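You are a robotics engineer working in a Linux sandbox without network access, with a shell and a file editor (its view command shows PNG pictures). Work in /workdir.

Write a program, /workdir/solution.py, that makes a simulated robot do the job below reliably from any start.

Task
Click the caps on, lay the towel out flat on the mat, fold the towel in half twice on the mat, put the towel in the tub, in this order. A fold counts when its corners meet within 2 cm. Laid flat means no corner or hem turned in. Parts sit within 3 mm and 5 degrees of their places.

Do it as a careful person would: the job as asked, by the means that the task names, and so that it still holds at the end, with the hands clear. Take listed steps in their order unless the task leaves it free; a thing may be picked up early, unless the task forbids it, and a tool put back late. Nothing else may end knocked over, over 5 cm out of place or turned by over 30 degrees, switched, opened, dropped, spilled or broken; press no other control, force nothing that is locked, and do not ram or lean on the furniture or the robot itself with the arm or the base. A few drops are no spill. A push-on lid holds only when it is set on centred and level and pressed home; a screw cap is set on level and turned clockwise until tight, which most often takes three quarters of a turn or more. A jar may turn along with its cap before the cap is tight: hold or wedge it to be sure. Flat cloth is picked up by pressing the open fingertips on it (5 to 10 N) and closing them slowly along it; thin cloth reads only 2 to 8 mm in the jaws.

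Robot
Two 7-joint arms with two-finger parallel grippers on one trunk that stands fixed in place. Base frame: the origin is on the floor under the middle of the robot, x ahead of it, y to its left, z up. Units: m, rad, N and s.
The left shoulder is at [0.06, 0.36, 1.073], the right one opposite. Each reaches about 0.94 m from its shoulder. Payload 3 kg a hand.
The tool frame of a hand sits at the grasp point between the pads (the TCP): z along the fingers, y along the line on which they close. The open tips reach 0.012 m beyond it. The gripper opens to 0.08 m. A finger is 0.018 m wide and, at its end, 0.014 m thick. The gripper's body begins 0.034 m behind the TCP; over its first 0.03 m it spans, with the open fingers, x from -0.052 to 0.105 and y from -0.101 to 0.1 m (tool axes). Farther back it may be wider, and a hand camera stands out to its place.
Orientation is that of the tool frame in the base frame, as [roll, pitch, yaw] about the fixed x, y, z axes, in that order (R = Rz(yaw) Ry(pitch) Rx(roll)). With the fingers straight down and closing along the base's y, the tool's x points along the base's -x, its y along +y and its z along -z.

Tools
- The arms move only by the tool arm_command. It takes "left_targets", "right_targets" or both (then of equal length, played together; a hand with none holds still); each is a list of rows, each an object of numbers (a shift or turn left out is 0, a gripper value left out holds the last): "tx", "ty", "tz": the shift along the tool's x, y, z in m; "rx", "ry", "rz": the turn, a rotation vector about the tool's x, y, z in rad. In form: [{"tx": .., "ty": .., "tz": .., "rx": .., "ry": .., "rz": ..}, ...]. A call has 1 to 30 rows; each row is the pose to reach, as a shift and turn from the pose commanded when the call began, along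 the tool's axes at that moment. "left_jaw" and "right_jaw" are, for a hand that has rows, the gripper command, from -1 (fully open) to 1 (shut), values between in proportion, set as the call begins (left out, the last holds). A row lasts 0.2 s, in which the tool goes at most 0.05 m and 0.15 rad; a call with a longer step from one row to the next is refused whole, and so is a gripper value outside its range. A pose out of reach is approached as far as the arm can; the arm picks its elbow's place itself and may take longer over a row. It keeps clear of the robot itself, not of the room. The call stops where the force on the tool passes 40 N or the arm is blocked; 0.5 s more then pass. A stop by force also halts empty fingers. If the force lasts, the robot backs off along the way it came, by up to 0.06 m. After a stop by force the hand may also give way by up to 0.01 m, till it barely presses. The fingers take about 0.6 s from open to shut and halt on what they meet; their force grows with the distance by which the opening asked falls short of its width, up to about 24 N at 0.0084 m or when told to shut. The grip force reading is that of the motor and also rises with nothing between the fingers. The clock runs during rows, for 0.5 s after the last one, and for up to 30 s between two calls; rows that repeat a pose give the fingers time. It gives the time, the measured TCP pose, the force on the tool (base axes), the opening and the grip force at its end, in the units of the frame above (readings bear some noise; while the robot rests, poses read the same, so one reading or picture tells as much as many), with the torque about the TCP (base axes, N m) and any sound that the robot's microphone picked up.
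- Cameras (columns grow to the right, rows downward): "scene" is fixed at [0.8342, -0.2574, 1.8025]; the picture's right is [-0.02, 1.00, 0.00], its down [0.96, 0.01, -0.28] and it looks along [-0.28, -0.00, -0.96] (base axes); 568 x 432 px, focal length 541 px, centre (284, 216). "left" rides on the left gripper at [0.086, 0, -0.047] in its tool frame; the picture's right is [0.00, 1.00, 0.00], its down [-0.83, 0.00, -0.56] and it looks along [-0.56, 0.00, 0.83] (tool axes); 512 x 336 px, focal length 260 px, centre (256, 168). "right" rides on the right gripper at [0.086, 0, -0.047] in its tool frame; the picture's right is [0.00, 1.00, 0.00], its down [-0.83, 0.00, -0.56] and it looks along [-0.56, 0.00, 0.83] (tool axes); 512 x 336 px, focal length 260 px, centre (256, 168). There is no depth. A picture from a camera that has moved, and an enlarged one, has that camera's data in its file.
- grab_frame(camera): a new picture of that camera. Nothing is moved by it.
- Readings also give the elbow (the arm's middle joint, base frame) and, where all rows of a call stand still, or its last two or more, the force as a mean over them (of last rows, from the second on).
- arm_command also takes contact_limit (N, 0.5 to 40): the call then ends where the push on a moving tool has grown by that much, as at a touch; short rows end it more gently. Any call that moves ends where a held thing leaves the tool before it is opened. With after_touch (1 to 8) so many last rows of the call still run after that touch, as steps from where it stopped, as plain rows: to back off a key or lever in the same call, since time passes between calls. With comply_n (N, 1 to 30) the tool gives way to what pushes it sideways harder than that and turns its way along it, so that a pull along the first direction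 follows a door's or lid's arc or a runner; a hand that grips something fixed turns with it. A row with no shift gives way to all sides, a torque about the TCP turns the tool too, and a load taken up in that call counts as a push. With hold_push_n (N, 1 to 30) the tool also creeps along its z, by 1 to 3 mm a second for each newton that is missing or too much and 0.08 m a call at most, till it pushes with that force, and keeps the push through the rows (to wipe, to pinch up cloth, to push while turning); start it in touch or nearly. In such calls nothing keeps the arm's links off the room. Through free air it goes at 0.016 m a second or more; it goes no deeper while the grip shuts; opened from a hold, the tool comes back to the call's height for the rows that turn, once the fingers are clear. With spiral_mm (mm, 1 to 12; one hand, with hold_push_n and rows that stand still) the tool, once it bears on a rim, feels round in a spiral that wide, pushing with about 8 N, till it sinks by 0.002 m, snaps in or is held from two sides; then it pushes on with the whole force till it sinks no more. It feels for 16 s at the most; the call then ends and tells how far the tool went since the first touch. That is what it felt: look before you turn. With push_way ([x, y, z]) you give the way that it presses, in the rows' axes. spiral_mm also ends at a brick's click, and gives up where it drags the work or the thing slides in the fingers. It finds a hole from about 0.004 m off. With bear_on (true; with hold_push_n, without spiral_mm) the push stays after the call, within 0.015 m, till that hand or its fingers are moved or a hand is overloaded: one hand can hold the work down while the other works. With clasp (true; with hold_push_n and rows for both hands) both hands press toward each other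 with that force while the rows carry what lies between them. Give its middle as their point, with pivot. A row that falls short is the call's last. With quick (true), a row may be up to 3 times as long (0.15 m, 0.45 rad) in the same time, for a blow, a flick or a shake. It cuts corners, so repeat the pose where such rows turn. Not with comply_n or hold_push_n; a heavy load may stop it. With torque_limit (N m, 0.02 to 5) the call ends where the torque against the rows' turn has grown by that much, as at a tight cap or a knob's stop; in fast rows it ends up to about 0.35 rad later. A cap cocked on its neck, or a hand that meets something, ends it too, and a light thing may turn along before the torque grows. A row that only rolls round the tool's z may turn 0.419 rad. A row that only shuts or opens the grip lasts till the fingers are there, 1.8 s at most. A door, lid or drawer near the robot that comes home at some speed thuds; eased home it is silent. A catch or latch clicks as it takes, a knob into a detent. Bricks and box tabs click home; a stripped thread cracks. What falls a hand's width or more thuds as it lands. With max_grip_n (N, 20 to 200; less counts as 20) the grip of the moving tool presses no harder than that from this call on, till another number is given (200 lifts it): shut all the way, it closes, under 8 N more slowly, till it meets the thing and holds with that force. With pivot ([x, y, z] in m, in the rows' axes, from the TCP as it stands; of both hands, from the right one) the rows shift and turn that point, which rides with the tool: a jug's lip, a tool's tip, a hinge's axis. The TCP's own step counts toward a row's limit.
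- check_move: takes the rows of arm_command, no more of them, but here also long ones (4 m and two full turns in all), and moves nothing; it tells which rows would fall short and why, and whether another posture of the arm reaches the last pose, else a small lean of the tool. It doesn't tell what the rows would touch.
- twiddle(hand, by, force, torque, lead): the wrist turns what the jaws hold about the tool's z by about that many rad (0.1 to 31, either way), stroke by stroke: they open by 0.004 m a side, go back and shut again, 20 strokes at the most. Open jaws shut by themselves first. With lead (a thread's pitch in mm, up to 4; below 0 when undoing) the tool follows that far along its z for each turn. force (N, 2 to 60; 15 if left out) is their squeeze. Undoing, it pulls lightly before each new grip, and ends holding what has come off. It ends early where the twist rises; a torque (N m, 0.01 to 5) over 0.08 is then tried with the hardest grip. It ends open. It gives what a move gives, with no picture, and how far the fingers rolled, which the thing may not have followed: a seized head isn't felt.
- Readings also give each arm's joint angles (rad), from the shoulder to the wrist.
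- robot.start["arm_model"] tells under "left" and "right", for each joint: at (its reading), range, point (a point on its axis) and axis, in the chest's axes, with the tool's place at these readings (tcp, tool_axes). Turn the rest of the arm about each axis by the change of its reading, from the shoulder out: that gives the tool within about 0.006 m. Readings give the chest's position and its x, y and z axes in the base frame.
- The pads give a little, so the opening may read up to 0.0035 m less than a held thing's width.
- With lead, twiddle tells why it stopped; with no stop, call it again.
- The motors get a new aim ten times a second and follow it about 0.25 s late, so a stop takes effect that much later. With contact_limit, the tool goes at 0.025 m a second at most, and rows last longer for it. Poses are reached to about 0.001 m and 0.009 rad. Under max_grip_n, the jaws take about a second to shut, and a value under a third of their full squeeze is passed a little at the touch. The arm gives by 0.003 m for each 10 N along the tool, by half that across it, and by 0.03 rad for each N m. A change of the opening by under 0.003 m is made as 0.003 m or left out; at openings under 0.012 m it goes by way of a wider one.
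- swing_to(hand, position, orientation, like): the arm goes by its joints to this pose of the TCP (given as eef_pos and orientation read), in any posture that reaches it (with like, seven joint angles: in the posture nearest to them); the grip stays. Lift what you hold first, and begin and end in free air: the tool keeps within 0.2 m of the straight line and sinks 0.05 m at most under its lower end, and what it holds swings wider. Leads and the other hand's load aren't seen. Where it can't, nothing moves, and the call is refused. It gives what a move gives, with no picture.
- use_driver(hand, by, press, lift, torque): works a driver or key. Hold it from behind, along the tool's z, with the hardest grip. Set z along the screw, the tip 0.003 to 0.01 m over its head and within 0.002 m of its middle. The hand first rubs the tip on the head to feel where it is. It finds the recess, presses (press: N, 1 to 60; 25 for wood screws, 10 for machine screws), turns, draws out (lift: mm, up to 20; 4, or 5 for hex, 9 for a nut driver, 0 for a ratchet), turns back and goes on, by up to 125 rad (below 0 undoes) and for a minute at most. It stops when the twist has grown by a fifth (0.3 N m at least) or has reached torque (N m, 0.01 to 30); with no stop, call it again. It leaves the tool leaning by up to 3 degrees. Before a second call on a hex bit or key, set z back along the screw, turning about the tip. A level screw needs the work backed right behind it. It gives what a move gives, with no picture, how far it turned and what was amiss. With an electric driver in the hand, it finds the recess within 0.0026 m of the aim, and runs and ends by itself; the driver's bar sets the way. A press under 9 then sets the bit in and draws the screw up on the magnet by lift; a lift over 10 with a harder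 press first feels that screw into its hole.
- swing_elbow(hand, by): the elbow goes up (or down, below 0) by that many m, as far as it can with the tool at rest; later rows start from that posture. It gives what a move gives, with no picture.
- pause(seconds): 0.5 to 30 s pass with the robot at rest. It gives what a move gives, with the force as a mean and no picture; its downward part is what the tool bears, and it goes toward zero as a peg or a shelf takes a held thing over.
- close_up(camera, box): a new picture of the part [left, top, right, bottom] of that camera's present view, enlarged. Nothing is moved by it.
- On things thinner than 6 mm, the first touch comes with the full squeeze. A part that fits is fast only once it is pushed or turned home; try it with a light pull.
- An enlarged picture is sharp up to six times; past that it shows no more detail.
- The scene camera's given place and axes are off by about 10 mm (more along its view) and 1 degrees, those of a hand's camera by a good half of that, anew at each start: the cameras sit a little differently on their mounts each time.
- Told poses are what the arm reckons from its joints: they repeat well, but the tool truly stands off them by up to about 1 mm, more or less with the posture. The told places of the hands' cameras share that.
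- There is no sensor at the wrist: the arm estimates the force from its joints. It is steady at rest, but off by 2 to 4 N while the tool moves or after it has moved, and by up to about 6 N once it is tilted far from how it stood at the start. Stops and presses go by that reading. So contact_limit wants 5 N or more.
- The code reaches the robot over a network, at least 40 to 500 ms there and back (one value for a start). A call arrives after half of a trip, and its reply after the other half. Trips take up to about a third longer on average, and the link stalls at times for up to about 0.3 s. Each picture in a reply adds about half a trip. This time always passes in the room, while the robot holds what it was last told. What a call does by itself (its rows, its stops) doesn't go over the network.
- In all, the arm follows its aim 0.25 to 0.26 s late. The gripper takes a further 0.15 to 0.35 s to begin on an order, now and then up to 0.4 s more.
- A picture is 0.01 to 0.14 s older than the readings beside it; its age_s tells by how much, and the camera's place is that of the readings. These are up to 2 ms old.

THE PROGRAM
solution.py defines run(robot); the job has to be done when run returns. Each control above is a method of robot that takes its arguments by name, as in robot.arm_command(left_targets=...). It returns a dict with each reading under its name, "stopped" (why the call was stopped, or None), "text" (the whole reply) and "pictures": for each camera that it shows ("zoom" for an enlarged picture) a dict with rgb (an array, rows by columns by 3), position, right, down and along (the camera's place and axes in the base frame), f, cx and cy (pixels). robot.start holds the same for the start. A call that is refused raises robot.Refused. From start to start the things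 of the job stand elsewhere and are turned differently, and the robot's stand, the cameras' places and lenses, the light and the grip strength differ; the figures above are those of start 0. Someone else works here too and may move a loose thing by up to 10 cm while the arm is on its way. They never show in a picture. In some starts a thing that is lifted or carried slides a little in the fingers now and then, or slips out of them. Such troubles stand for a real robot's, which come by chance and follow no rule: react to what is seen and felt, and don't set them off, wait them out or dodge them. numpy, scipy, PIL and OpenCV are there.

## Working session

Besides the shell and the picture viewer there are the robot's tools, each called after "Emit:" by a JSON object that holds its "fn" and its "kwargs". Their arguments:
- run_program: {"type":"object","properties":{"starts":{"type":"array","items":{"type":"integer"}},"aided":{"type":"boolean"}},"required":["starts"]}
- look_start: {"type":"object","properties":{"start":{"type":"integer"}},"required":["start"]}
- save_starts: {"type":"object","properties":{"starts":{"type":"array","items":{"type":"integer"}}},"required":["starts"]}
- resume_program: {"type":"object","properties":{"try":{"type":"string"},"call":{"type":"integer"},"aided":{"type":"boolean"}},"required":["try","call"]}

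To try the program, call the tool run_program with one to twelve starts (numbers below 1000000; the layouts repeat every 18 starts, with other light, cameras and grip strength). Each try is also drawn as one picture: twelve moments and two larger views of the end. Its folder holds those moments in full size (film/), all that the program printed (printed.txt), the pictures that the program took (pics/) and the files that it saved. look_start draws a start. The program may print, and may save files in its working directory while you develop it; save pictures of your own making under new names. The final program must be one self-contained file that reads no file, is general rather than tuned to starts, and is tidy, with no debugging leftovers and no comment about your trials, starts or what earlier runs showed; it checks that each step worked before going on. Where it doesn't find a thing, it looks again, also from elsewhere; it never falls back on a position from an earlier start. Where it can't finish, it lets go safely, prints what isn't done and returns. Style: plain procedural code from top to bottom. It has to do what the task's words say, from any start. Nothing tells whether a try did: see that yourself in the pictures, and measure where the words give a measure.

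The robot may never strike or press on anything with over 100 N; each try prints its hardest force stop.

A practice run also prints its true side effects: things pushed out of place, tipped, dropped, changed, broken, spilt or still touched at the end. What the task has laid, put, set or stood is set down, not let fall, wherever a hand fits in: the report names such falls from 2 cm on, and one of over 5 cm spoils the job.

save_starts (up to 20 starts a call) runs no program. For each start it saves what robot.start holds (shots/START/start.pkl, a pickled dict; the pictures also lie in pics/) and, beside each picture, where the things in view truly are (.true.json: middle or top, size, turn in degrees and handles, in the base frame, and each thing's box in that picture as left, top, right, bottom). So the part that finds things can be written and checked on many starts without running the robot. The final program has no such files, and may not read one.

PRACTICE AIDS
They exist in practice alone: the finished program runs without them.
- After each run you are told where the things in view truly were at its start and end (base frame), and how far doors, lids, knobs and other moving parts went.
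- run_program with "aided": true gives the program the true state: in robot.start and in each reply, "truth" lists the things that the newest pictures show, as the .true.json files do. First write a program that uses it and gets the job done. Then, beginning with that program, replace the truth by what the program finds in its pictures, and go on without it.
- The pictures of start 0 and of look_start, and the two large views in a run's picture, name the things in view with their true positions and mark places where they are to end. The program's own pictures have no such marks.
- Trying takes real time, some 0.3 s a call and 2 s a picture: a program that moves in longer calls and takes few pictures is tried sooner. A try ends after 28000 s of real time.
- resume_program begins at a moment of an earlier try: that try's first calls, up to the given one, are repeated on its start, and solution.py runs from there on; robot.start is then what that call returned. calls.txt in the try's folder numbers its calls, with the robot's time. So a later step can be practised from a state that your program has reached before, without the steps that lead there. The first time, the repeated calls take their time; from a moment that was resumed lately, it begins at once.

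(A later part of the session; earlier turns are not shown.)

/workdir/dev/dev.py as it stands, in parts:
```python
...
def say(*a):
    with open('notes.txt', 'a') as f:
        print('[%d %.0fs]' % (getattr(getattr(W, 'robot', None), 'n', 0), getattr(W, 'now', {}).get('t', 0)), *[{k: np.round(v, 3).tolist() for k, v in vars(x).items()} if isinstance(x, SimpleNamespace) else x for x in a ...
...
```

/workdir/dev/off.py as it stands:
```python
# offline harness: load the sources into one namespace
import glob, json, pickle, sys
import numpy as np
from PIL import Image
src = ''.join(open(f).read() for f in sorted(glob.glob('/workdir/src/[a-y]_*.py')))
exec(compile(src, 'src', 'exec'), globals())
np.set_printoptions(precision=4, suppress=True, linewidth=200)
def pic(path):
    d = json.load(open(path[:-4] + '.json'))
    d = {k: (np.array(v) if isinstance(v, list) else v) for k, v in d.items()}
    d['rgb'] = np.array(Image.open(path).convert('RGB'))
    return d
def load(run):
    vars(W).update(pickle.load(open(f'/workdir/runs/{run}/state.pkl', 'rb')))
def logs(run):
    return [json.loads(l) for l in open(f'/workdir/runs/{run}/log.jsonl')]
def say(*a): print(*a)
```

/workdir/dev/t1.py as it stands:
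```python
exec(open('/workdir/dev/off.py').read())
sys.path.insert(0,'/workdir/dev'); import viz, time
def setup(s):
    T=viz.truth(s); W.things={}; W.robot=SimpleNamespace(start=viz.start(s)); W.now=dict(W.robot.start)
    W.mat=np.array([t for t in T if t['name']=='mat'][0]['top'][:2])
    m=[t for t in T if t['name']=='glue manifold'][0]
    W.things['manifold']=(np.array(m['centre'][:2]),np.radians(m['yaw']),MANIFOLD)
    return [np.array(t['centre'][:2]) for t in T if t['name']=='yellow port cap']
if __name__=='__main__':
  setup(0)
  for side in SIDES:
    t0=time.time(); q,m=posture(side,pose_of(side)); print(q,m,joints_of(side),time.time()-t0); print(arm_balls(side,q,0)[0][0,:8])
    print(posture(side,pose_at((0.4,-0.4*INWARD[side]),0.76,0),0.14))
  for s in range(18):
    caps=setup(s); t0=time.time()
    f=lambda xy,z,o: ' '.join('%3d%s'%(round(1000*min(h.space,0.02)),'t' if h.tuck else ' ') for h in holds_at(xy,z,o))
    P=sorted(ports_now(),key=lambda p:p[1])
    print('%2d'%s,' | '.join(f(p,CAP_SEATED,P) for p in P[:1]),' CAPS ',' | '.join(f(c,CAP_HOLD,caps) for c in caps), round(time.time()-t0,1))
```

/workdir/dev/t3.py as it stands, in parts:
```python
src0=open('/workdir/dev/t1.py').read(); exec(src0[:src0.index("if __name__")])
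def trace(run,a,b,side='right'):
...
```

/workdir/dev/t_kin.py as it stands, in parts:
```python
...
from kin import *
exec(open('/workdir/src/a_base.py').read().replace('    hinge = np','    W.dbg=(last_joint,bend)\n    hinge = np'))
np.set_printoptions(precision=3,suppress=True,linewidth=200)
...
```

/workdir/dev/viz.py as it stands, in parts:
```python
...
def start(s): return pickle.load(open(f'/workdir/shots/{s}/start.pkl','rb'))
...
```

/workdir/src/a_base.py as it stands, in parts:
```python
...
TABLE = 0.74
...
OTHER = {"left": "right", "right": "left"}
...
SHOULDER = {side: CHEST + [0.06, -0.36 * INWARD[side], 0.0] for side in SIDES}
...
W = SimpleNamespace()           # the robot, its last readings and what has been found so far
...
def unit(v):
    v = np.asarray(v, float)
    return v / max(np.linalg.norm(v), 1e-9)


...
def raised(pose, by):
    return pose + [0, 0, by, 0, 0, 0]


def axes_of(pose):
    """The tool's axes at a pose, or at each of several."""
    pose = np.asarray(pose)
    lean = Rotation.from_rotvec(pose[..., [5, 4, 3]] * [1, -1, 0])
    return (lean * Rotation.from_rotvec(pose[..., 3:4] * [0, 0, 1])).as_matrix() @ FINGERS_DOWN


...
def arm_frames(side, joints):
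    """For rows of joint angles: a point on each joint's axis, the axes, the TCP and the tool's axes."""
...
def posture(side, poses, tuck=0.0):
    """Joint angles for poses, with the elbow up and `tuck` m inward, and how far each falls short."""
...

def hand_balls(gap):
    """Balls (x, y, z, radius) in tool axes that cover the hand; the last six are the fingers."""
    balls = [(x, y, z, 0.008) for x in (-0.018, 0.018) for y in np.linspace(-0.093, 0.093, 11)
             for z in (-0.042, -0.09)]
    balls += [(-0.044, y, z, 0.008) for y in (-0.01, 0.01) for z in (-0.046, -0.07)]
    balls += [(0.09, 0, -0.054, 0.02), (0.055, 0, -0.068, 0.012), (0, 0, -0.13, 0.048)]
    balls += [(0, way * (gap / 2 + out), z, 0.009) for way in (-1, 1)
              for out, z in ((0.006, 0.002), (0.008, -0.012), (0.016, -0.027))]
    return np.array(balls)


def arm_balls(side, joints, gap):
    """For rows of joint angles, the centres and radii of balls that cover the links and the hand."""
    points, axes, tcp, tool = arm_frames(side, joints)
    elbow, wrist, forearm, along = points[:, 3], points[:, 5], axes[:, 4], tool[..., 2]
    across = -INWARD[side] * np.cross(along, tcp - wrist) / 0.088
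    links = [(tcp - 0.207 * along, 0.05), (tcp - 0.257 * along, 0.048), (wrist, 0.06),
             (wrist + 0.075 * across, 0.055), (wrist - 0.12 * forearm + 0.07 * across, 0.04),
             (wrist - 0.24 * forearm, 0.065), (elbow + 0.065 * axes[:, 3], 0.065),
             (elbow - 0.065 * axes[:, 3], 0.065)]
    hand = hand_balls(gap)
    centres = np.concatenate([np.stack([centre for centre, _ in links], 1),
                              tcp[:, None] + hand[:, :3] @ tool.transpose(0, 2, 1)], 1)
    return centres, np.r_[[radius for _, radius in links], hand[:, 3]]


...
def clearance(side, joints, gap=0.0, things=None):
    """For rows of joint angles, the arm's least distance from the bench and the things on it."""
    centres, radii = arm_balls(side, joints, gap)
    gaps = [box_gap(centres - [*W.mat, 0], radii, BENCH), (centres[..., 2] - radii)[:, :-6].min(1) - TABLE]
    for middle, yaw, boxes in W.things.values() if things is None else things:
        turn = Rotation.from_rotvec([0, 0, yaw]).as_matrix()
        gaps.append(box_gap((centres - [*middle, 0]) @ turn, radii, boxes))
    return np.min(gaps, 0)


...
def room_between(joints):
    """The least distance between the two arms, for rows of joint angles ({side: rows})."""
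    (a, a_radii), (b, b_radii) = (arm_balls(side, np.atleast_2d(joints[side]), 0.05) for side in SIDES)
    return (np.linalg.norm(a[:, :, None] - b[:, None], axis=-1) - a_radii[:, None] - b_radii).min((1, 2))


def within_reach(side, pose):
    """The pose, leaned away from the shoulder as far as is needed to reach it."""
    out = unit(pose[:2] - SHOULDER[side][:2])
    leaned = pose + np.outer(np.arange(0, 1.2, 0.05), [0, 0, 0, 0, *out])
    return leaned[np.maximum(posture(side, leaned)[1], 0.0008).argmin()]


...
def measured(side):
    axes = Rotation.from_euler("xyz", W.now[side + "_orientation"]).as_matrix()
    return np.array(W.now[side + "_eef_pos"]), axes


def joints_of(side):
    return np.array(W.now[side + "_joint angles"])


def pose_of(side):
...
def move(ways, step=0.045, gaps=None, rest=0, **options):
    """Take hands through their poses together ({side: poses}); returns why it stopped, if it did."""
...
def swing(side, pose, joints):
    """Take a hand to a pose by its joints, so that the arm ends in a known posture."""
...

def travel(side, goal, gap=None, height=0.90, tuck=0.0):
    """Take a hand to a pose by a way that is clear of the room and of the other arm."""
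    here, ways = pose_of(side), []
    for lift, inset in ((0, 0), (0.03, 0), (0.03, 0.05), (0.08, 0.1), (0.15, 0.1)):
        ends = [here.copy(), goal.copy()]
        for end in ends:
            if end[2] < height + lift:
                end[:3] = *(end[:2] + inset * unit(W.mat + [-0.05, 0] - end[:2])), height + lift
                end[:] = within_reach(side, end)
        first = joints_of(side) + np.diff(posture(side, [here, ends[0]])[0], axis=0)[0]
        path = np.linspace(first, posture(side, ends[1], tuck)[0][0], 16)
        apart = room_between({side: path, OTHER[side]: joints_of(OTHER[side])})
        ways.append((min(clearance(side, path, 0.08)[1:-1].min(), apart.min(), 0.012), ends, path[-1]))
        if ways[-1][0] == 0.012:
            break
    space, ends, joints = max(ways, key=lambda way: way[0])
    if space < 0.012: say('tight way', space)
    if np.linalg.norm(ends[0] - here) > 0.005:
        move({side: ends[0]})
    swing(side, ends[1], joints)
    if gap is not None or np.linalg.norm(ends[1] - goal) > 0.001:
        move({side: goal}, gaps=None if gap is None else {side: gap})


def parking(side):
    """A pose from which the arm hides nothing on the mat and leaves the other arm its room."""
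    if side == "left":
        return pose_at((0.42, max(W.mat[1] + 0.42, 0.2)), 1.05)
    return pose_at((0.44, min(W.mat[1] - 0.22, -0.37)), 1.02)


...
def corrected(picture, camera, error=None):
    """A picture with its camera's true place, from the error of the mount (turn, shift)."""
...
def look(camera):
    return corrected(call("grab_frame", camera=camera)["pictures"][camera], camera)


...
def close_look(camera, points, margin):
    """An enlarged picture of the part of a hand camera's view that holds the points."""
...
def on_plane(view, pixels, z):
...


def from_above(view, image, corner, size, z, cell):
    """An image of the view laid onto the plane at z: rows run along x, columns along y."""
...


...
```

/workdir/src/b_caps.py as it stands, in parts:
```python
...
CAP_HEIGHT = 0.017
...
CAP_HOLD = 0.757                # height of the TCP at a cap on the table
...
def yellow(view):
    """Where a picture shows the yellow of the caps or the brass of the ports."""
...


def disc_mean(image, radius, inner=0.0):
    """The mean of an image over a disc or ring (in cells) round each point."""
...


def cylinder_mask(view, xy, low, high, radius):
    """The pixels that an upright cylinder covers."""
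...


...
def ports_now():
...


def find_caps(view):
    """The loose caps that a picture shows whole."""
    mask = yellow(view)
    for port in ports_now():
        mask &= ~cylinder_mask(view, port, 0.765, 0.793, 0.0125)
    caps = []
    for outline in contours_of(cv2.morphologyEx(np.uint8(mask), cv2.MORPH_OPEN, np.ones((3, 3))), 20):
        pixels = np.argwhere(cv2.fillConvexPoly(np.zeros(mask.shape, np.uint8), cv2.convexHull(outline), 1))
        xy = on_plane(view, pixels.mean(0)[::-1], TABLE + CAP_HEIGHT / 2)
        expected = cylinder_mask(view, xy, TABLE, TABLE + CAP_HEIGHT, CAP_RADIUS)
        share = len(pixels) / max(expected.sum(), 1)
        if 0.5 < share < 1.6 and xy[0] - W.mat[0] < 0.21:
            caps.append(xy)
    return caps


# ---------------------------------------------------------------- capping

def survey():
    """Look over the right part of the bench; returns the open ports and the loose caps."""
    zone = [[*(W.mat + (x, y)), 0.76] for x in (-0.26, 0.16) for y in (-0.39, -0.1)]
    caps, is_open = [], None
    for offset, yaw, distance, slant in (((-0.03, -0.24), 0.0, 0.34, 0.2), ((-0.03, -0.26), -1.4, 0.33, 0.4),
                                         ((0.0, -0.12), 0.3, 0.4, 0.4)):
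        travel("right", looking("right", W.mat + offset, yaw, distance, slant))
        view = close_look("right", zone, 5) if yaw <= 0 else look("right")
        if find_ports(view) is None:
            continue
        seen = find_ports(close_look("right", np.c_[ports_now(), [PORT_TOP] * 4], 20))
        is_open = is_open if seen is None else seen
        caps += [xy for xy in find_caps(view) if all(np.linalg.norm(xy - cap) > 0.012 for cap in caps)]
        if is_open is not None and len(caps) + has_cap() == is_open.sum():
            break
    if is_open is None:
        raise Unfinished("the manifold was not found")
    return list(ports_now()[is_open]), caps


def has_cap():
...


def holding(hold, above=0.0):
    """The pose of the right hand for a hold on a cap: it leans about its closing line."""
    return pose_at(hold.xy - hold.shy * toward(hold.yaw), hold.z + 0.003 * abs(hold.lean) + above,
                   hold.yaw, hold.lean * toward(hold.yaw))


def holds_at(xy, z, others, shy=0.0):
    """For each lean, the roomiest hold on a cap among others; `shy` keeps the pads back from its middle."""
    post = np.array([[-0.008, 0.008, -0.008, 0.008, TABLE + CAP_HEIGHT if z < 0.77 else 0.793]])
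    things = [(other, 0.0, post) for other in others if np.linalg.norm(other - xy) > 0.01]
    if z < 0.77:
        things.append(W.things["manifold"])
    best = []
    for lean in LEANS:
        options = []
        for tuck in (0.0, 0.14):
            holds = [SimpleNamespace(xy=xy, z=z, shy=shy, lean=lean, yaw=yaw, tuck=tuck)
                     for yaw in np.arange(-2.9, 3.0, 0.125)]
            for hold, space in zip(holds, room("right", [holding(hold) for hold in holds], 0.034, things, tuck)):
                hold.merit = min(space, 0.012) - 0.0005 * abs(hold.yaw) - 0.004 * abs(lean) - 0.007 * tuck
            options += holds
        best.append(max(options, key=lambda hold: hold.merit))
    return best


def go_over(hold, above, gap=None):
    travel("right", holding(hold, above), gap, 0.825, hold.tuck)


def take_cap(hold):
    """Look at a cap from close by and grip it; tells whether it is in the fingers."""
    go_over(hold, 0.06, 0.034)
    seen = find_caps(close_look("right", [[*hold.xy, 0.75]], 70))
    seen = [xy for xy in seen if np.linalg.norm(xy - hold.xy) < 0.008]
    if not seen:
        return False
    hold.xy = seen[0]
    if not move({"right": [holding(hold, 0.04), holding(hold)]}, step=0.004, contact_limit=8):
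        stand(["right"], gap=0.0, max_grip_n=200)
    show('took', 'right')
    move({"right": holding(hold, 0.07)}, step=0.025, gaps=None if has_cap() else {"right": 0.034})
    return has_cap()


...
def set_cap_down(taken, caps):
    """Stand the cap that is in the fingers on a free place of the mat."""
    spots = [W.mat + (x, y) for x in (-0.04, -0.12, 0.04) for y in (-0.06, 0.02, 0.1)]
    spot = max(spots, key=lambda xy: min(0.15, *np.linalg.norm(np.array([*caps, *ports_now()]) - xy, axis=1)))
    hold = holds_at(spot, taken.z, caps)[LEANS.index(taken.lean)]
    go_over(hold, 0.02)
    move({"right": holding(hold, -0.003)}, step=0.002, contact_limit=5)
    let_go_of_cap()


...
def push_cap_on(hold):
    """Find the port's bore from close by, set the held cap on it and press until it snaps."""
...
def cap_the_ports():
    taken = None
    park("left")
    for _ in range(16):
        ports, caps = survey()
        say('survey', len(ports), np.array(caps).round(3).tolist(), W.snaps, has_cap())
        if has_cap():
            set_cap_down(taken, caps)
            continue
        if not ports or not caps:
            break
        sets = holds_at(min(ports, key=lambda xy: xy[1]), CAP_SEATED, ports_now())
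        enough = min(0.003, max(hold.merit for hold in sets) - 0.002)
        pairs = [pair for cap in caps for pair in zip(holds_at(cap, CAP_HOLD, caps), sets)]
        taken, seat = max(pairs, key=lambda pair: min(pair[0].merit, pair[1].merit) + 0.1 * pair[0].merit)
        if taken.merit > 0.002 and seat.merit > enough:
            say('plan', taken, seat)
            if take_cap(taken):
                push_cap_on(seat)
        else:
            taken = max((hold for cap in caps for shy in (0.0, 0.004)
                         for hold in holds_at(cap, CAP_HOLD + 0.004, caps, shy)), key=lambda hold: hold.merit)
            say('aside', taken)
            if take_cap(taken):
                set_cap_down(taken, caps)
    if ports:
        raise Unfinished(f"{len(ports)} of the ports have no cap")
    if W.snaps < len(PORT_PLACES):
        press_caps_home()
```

```bash
cd /workdir; python3 - <<'E'
s=open('/workdir/src/a_base.py').read()
s=s.replace('''def hand_balls(gap):''','''def followed(side, joints, start, end):
    """The postures that the arm passes on a straight way, and how far it falls short at the end."""
    limits = np.array(W.robot.start["arm_model"][side]["range"])
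    steps = 2 + int(np.linalg.norm(end[:3] - start[:3]) / 0.02 + np.linalg.norm(end[3:] - start[3:]) / 0.1)
    poses, path = np.linspace(start, end, steps), []
    for position, wanted in zip(poses[:, :3], axes_of(poses)):
        for _ in range(3):
            points, axes, tcp, tool = (part[0] for part in arm_frames(side, joints[None]))
            miss = np.r_[position - tcp, 0.5 * np.cross(tool, wanted, axis=0).sum(1)]
            free = (joints > limits[:, 0]) & (joints < limits[:, 1])
            slopes = np.c_[np.cross(axes, tcp - points), axes] * np.where(free, 1, 0.1)[:, None]
            change = slopes @ np.linalg.solve(slopes.T @ slopes + 1e-4 * np.eye(6), miss)
            joints = np.clip(joints + change * np.where(free, 1, 0.1), limits[:, 0], limits[:, 1])
        path.append(joints)
    return np.array(path), float(np.linalg.norm(miss * [1, 1, 1, 0.2, 0.2, 0.2]))


def hand_balls(gap):''')
s=s.replace('''np.r_[[radius for _, radius in links], hand[:, 3]]''','''np.r_[[radius + 0.01 for _, radius in links], hand[:, 3]]''')
s=s.replace('''(centres[..., 2] - radii)[:, :-6].min(1) - TABLE]''','''(centres[..., 2] - radii)[:, :-6].min(1) - TABLE + 0.004]''')
i=s.index('def travel('); j=s.index('def parking')
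s=s[:i]+'''def travel(side, goal, gap=None, height=0.90, tuck=0.0, above=0.0):
    """Take a hand to a pose, or to a point `above` it, by a way that is clear of the room and the other arm."""
    here, hover, ways = pose_of(side), raised(goal, above), []
    arrived = followed(side, posture(side, goal, tuck)[0][0], goal, hover)[0][-1]
    for lift, inset in ((0, 0), (0, 0.05), (0.03, 0.05), (0.03, 0.1), (0.08, 0.1), (0.15, 0.15)):
        ends, legs, short = [], [], 0.0
        for pose, joints in ((here, joints_of(side)), (hover, arrived)):
            end = pose.copy()
            if end[2] < height + lift + 0.03 * bool(inset):
                end[:3] = *(end[:2] + inset * unit(W.mat + [-0.05, 0] - end[:2])), max(end[2], height + lift)
                end = within_reach(side, end)
            leg, miss = followed(side, joints, pose, end)
            ends, legs, short = ends + [end], legs + [leg], max(short, miss - 0.002)
        path = np.vstack([legs[0][1:], np.linspace(legs[0][-1], legs[1][-1], 16), legs[1][:0:-1]])
        crossing = slice(len(legs[0]), len(legs[0]) + 14)
        space = min(clearance(side, path[crossing], 0.06).min(), clearance(side, path).min() + 0.012, 0.012,
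                    room_between({side: path, OTHER[side]: joints_of(OTHER[side])}).min() + 0.02) - 3 * short
        ways.append((space, ends, legs[1][-1]))
        if space == 0.012:
            break
    space, ends, joints = max(ways, key=lambda way: way[0])
    if space < 0.008: say('tight way', space)
    if np.linalg.norm(ends[0] - here) > 0.005:
        move({side: ends[0]})
    swing(side, ends[1], joints)
    if gap is not None or np.linalg.norm(ends[1] - hover) > 0.001:
        move({side: hover}, gaps=None if gap is None else {side: gap})


'''+s[j:]
s=s.replace('''    return leaned[np.maximum(posture(side, leaned)[1], 0.0008).argmin()]''','''    if np.linalg.norm(pose[:3] - SHOULDER[side]) < 0.55:
        return pose
    return leaned[np.maximum(posture(side, leaned)[1], 0.0008).argmin()]''')
open('/workdir/src/a_base.py','w').write(s)

s=open('/workdir/src/b_caps.py').read()
i=s.index('def find_caps'); j=s.index('# ---------------------------------------------------------------- capping')
s=s[:i]+'''def find_caps(view, middle, reach, cell):
    """The loose caps within reach of a point: where a cap's foot and its top would both be yellow."""
    mask = yellow(view)
    for port in ports_now():
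        mask &= ~cylinder_mask(view, port, 0.768, 0.793, 0.0115)
    if has_cap():
        tcp = measured("right")[0]
        mask &= ~cylinder_mask(view, tcp[:2], tcp[2] - 0.02, tcp[2] + 0.005, 0.018)
    corner, score = middle - reach - 0.014, 0.0
    for z in (TABLE + 0.001, TABLE + CAP_HEIGHT - 0.002):
        plane = from_above(view, np.float32(mask), corner, (2 * reach + 0.028,) * 2, z, cell)
        score += disc_mean(plane, 0.0095 / cell) - 0.2 * disc_mean(plane, 0.013 / cell, 0.011 / cell)
    places = corner + cell * np.stack(np.indices(score.shape), -1)
    offsets = places - W.mat
    score[(abs(places - middle).max(-1) > reach) | (offsets[..., 0] > 0.2)
          | ((offsets[..., 0] > 0.135) & (abs(offsets[..., 1] + 0.27) < 0.06))] = 0
    caps = []
    while score.max() > 1.4:
        near = np.linalg.norm(places - places[np.unravel_index(score.argmax(), score.shape)], axis=-1)
        caps.append(places[(near < 0.004) & (score > score.max() - 0.03)].mean(0))
        score[near < 0.017] = 0
    return caps


'''+s[j:]
s=s.replace('''    zone = [[*(W.mat + (x, y)), 0.76] for x in (-0.26, 0.16) for y in (-0.39, -0.1)]
''','')
s=s.replace('''        view = close_look("right", zone, 5) if yaw <= 0 else look("right")
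''','''        view = look("right")
''')
s=s.replace('''        caps += [xy for xy in find_caps(view) if all(np.linalg.norm(xy - cap) > 0.012 for cap in caps)]''','''        caps += [xy for xy in find_caps(view, W.mat + [-0.05, -0.12], 0.3, 0.001)
                 if all(np.linalg.norm(xy - cap) > 0.012 for cap in caps)]''')
s=s.replace('''    seen = find_caps(close_look("right", [[*hold.xy, 0.75]], 70))
    seen = [xy for xy in seen if np.linalg.norm(xy - hold.xy) < 0.008]
    if not seen:
        return False
''','''    seen = find_caps(close_look("right", [[*hold.xy, 0.75]], 70), hold.xy, 0.005, 0.00025)
    say('seen', [xy - hold.xy for xy in seen])
    if not seen or abs(seen[0] - hold.xy).max() > 0.0045:
        return False
''')
s=s.replace('''    travel("right", holding(hold, above), gap, 0.825, hold.tuck)''','''    travel("right", holding(hold), gap, 0.825, hold.tuck, above)''')
s=s.replace("for tuck in (0.0, 0.14):","for tuck in (0.0, 0.1, 0.2):")
s=s.replace("hold.z + 0.003 * abs(hold.lean)","hold.z + 0.006 * abs(hold.lean)")
s=s.replace('''[holding(hold, 0.04), holding(hold)]}, step=0.004''','''[holding(hold, 0.04), holding(hold)]}, step=0.005''')
s=s.replace('''    move({"right": holding(hold, 0.07)}, step=0.025''','''    move({"right": holding(hold, 0.06)}, step=0.025''')
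i=s.index('        if taken.merit > 0.002 and'); j=s.index('    if ports:\n        raise')
s=s[:i]+'''        hemmed_in = [cap for cap in caps if abs(cap - W.mat).max() > 0.13]
        if not hemmed_in or (taken.merit > 0.002 and seat.merit > enough):
            say('plan', taken, seat)
            if take_cap(taken):
                push_cap_on(seat)
        else:
            taken = max((hold for cap in hemmed_in for shy in (0.0, 0.004)
                         for hold in holds_at(cap, CAP_HOLD + 0.004, caps, shy)), key=lambda hold: hold.merit)
            say('aside', taken)
            if take_cap(taken):
                set_cap_down(taken, caps)
'''+s[j:]
s=s.replace("spots = [W.mat + (x, y) for x in (-0.04, -0.12, 0.04) for y in (-0.06, 0.02, 0.1)]","spots = [W.mat + (x, y) for x in (0.0, -0.08, 0.06) for y in (-0.08, -0.03, 0.02)]")
s=s.replace("key=lambda xy: min(0.15, *np","key=lambda xy: min(0.14, *np")
open('/workdir/src/b_caps.py','w').write(s)
E
sed -i "s/'t' if h.tuck else ' '/' tT'[int(h.tuck*10+.5)]/" dev/t1.py; python3 dev/t1.py | tail -18; python3 - <<'E'
src0=open('/workdir/dev/t1.py').read(); exec(src0[:src0.index("if __name__")])
for run in ['011_start0','011_start9','011_start2']:
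    caps=setup(int(run.split('start')[1])); load(run)
    fs=sorted(glob.glob(f'/workdir/runs/{run}/pics/*zoom.png'))
    for f in fs[:12]:
        v=corrected(pic(f),'right')
        if v.eye[2]<0.92:
            c=on_plane(v,np.array([256,168]),0.75); t0=time.time()
            print(f[-12:],[(xy-c).round(4) for xy in find_caps(v,c,0.005,0.00025)],round(time.time()-t0,2))
    f=sorted(glob.glob(f'/workdir/runs/{run}/pics/*right.png'))[-1]; v=corrected(pic(f),'right'); t0=time.time()
    print(f[-12:],np.round(find_caps(v,W.mat+[-0.05,-0.12],0.3,0.001),3).tolist(),round(time.time()-t0,2))
E
```

```text
 [ 0.663   0.0168  1.3046]
 [ 0.5865  0.0603  1.2546]
 [ 0.5494 -0.005   1.2546]
 [ 0.6491 -0.056   1.2113]
 [ 0.781  -0.0505  1.1679]
 [ 0.2816  0.3086  1.3162]
 [ 0.2173  0.1957  1.3163]]
(array([[ 0.7437,  0.4138, -0.5813,  2.716 ,  1.2522,  0.2344, -1.0419]]), array([0.0003]))
[[-0.4514 -0.557  -0.0001  2.5576  0.0006  1.1411 -0.4511]] [0.] [-0.419 -0.557 -0.03   2.559 -0.017  1.141 -0.436] 0.006548404693603516
[[ 0.3969 -0.5233  1.2998]
 [ 0.3969 -0.5234  1.3498]
 [ 0.3178 -0.485   1.2998]
 [ 0.3504 -0.4175  1.2999]
 [ 0.2501 -0.3744  1.3499]
 [ 0.1215 -0.3898  1.3998]
 [ 0.001  -0.2592  1.3848]
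 [-0.0557 -0.3762  1.3848]]
(array([[ 0.7444,  0.4138, -0.5826,  2.7158,  1.2515,  0.2349, -1.0415]]), array([0.0003]))Traceback (most recent call last):
  File "/workdir/dev/t1.py", line 18, in <module>
    print('%2d'%s,' | '.join(f(p,CAP_SEATED,P) for p in P[:1]),' CAPS ',' | '.join(f(c,CAP_HOLD,caps) for c in caps), round(time.time()-t0,1))
                  ~~~~~~~~~~^^^^^^^^^^^^^^^^^^^^^^^^^^^^^^^^^^
  File "/workdir/dev/t1.py", line 18, in <genexpr>
    print('%2d'%s,' | '.join(f(p,CAP_SEATED,P) for p in P[:1]),' CAPS ',' | '.join(f(c,CAP_HOLD,caps) for c in caps), round(time.time()-t0,1))
                             ~^^^^^^^^^^^^^^^^
  File "/workdir/dev/t1.py", line 16, in <lambda>
    f=lambda xy,z,o: ' '.join('%3d%s'%(round(1000*min(h.space,0.02)),' tT'[int(h.tuck*10+.5)]) for h in holds_at(xy,z,o))
                     ~~~~~~~~^^^^^^^^^^^^^^^^^^^^^^^^^^^^^^^^^^^^^^^^^^^^^^^^^^^^^^^^^^^^^^^^^^^^^^^^^^^^^^^^^^^^^^^^^^^^
  File "/workdir/dev/t1.py", line 16, in <genexpr>
    f=lambda xy,z,o: ' '.join('%3d%s'%(round(1000*min(h.space,0.02)),' tT'[int(h.tuck*10+.5)]) for h in holds_at(xy,z,o))
                                                      ^^^^^^^
AttributeError: 'types.SimpleNamespace' object has no attribute 'space'
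Traceback (most recent call last):
  File "<stdin>", line 9, in <module>
  File "src", line 581, in find_caps
  File "src", line 574, in ports_now
KeyError: 'manifold'
```

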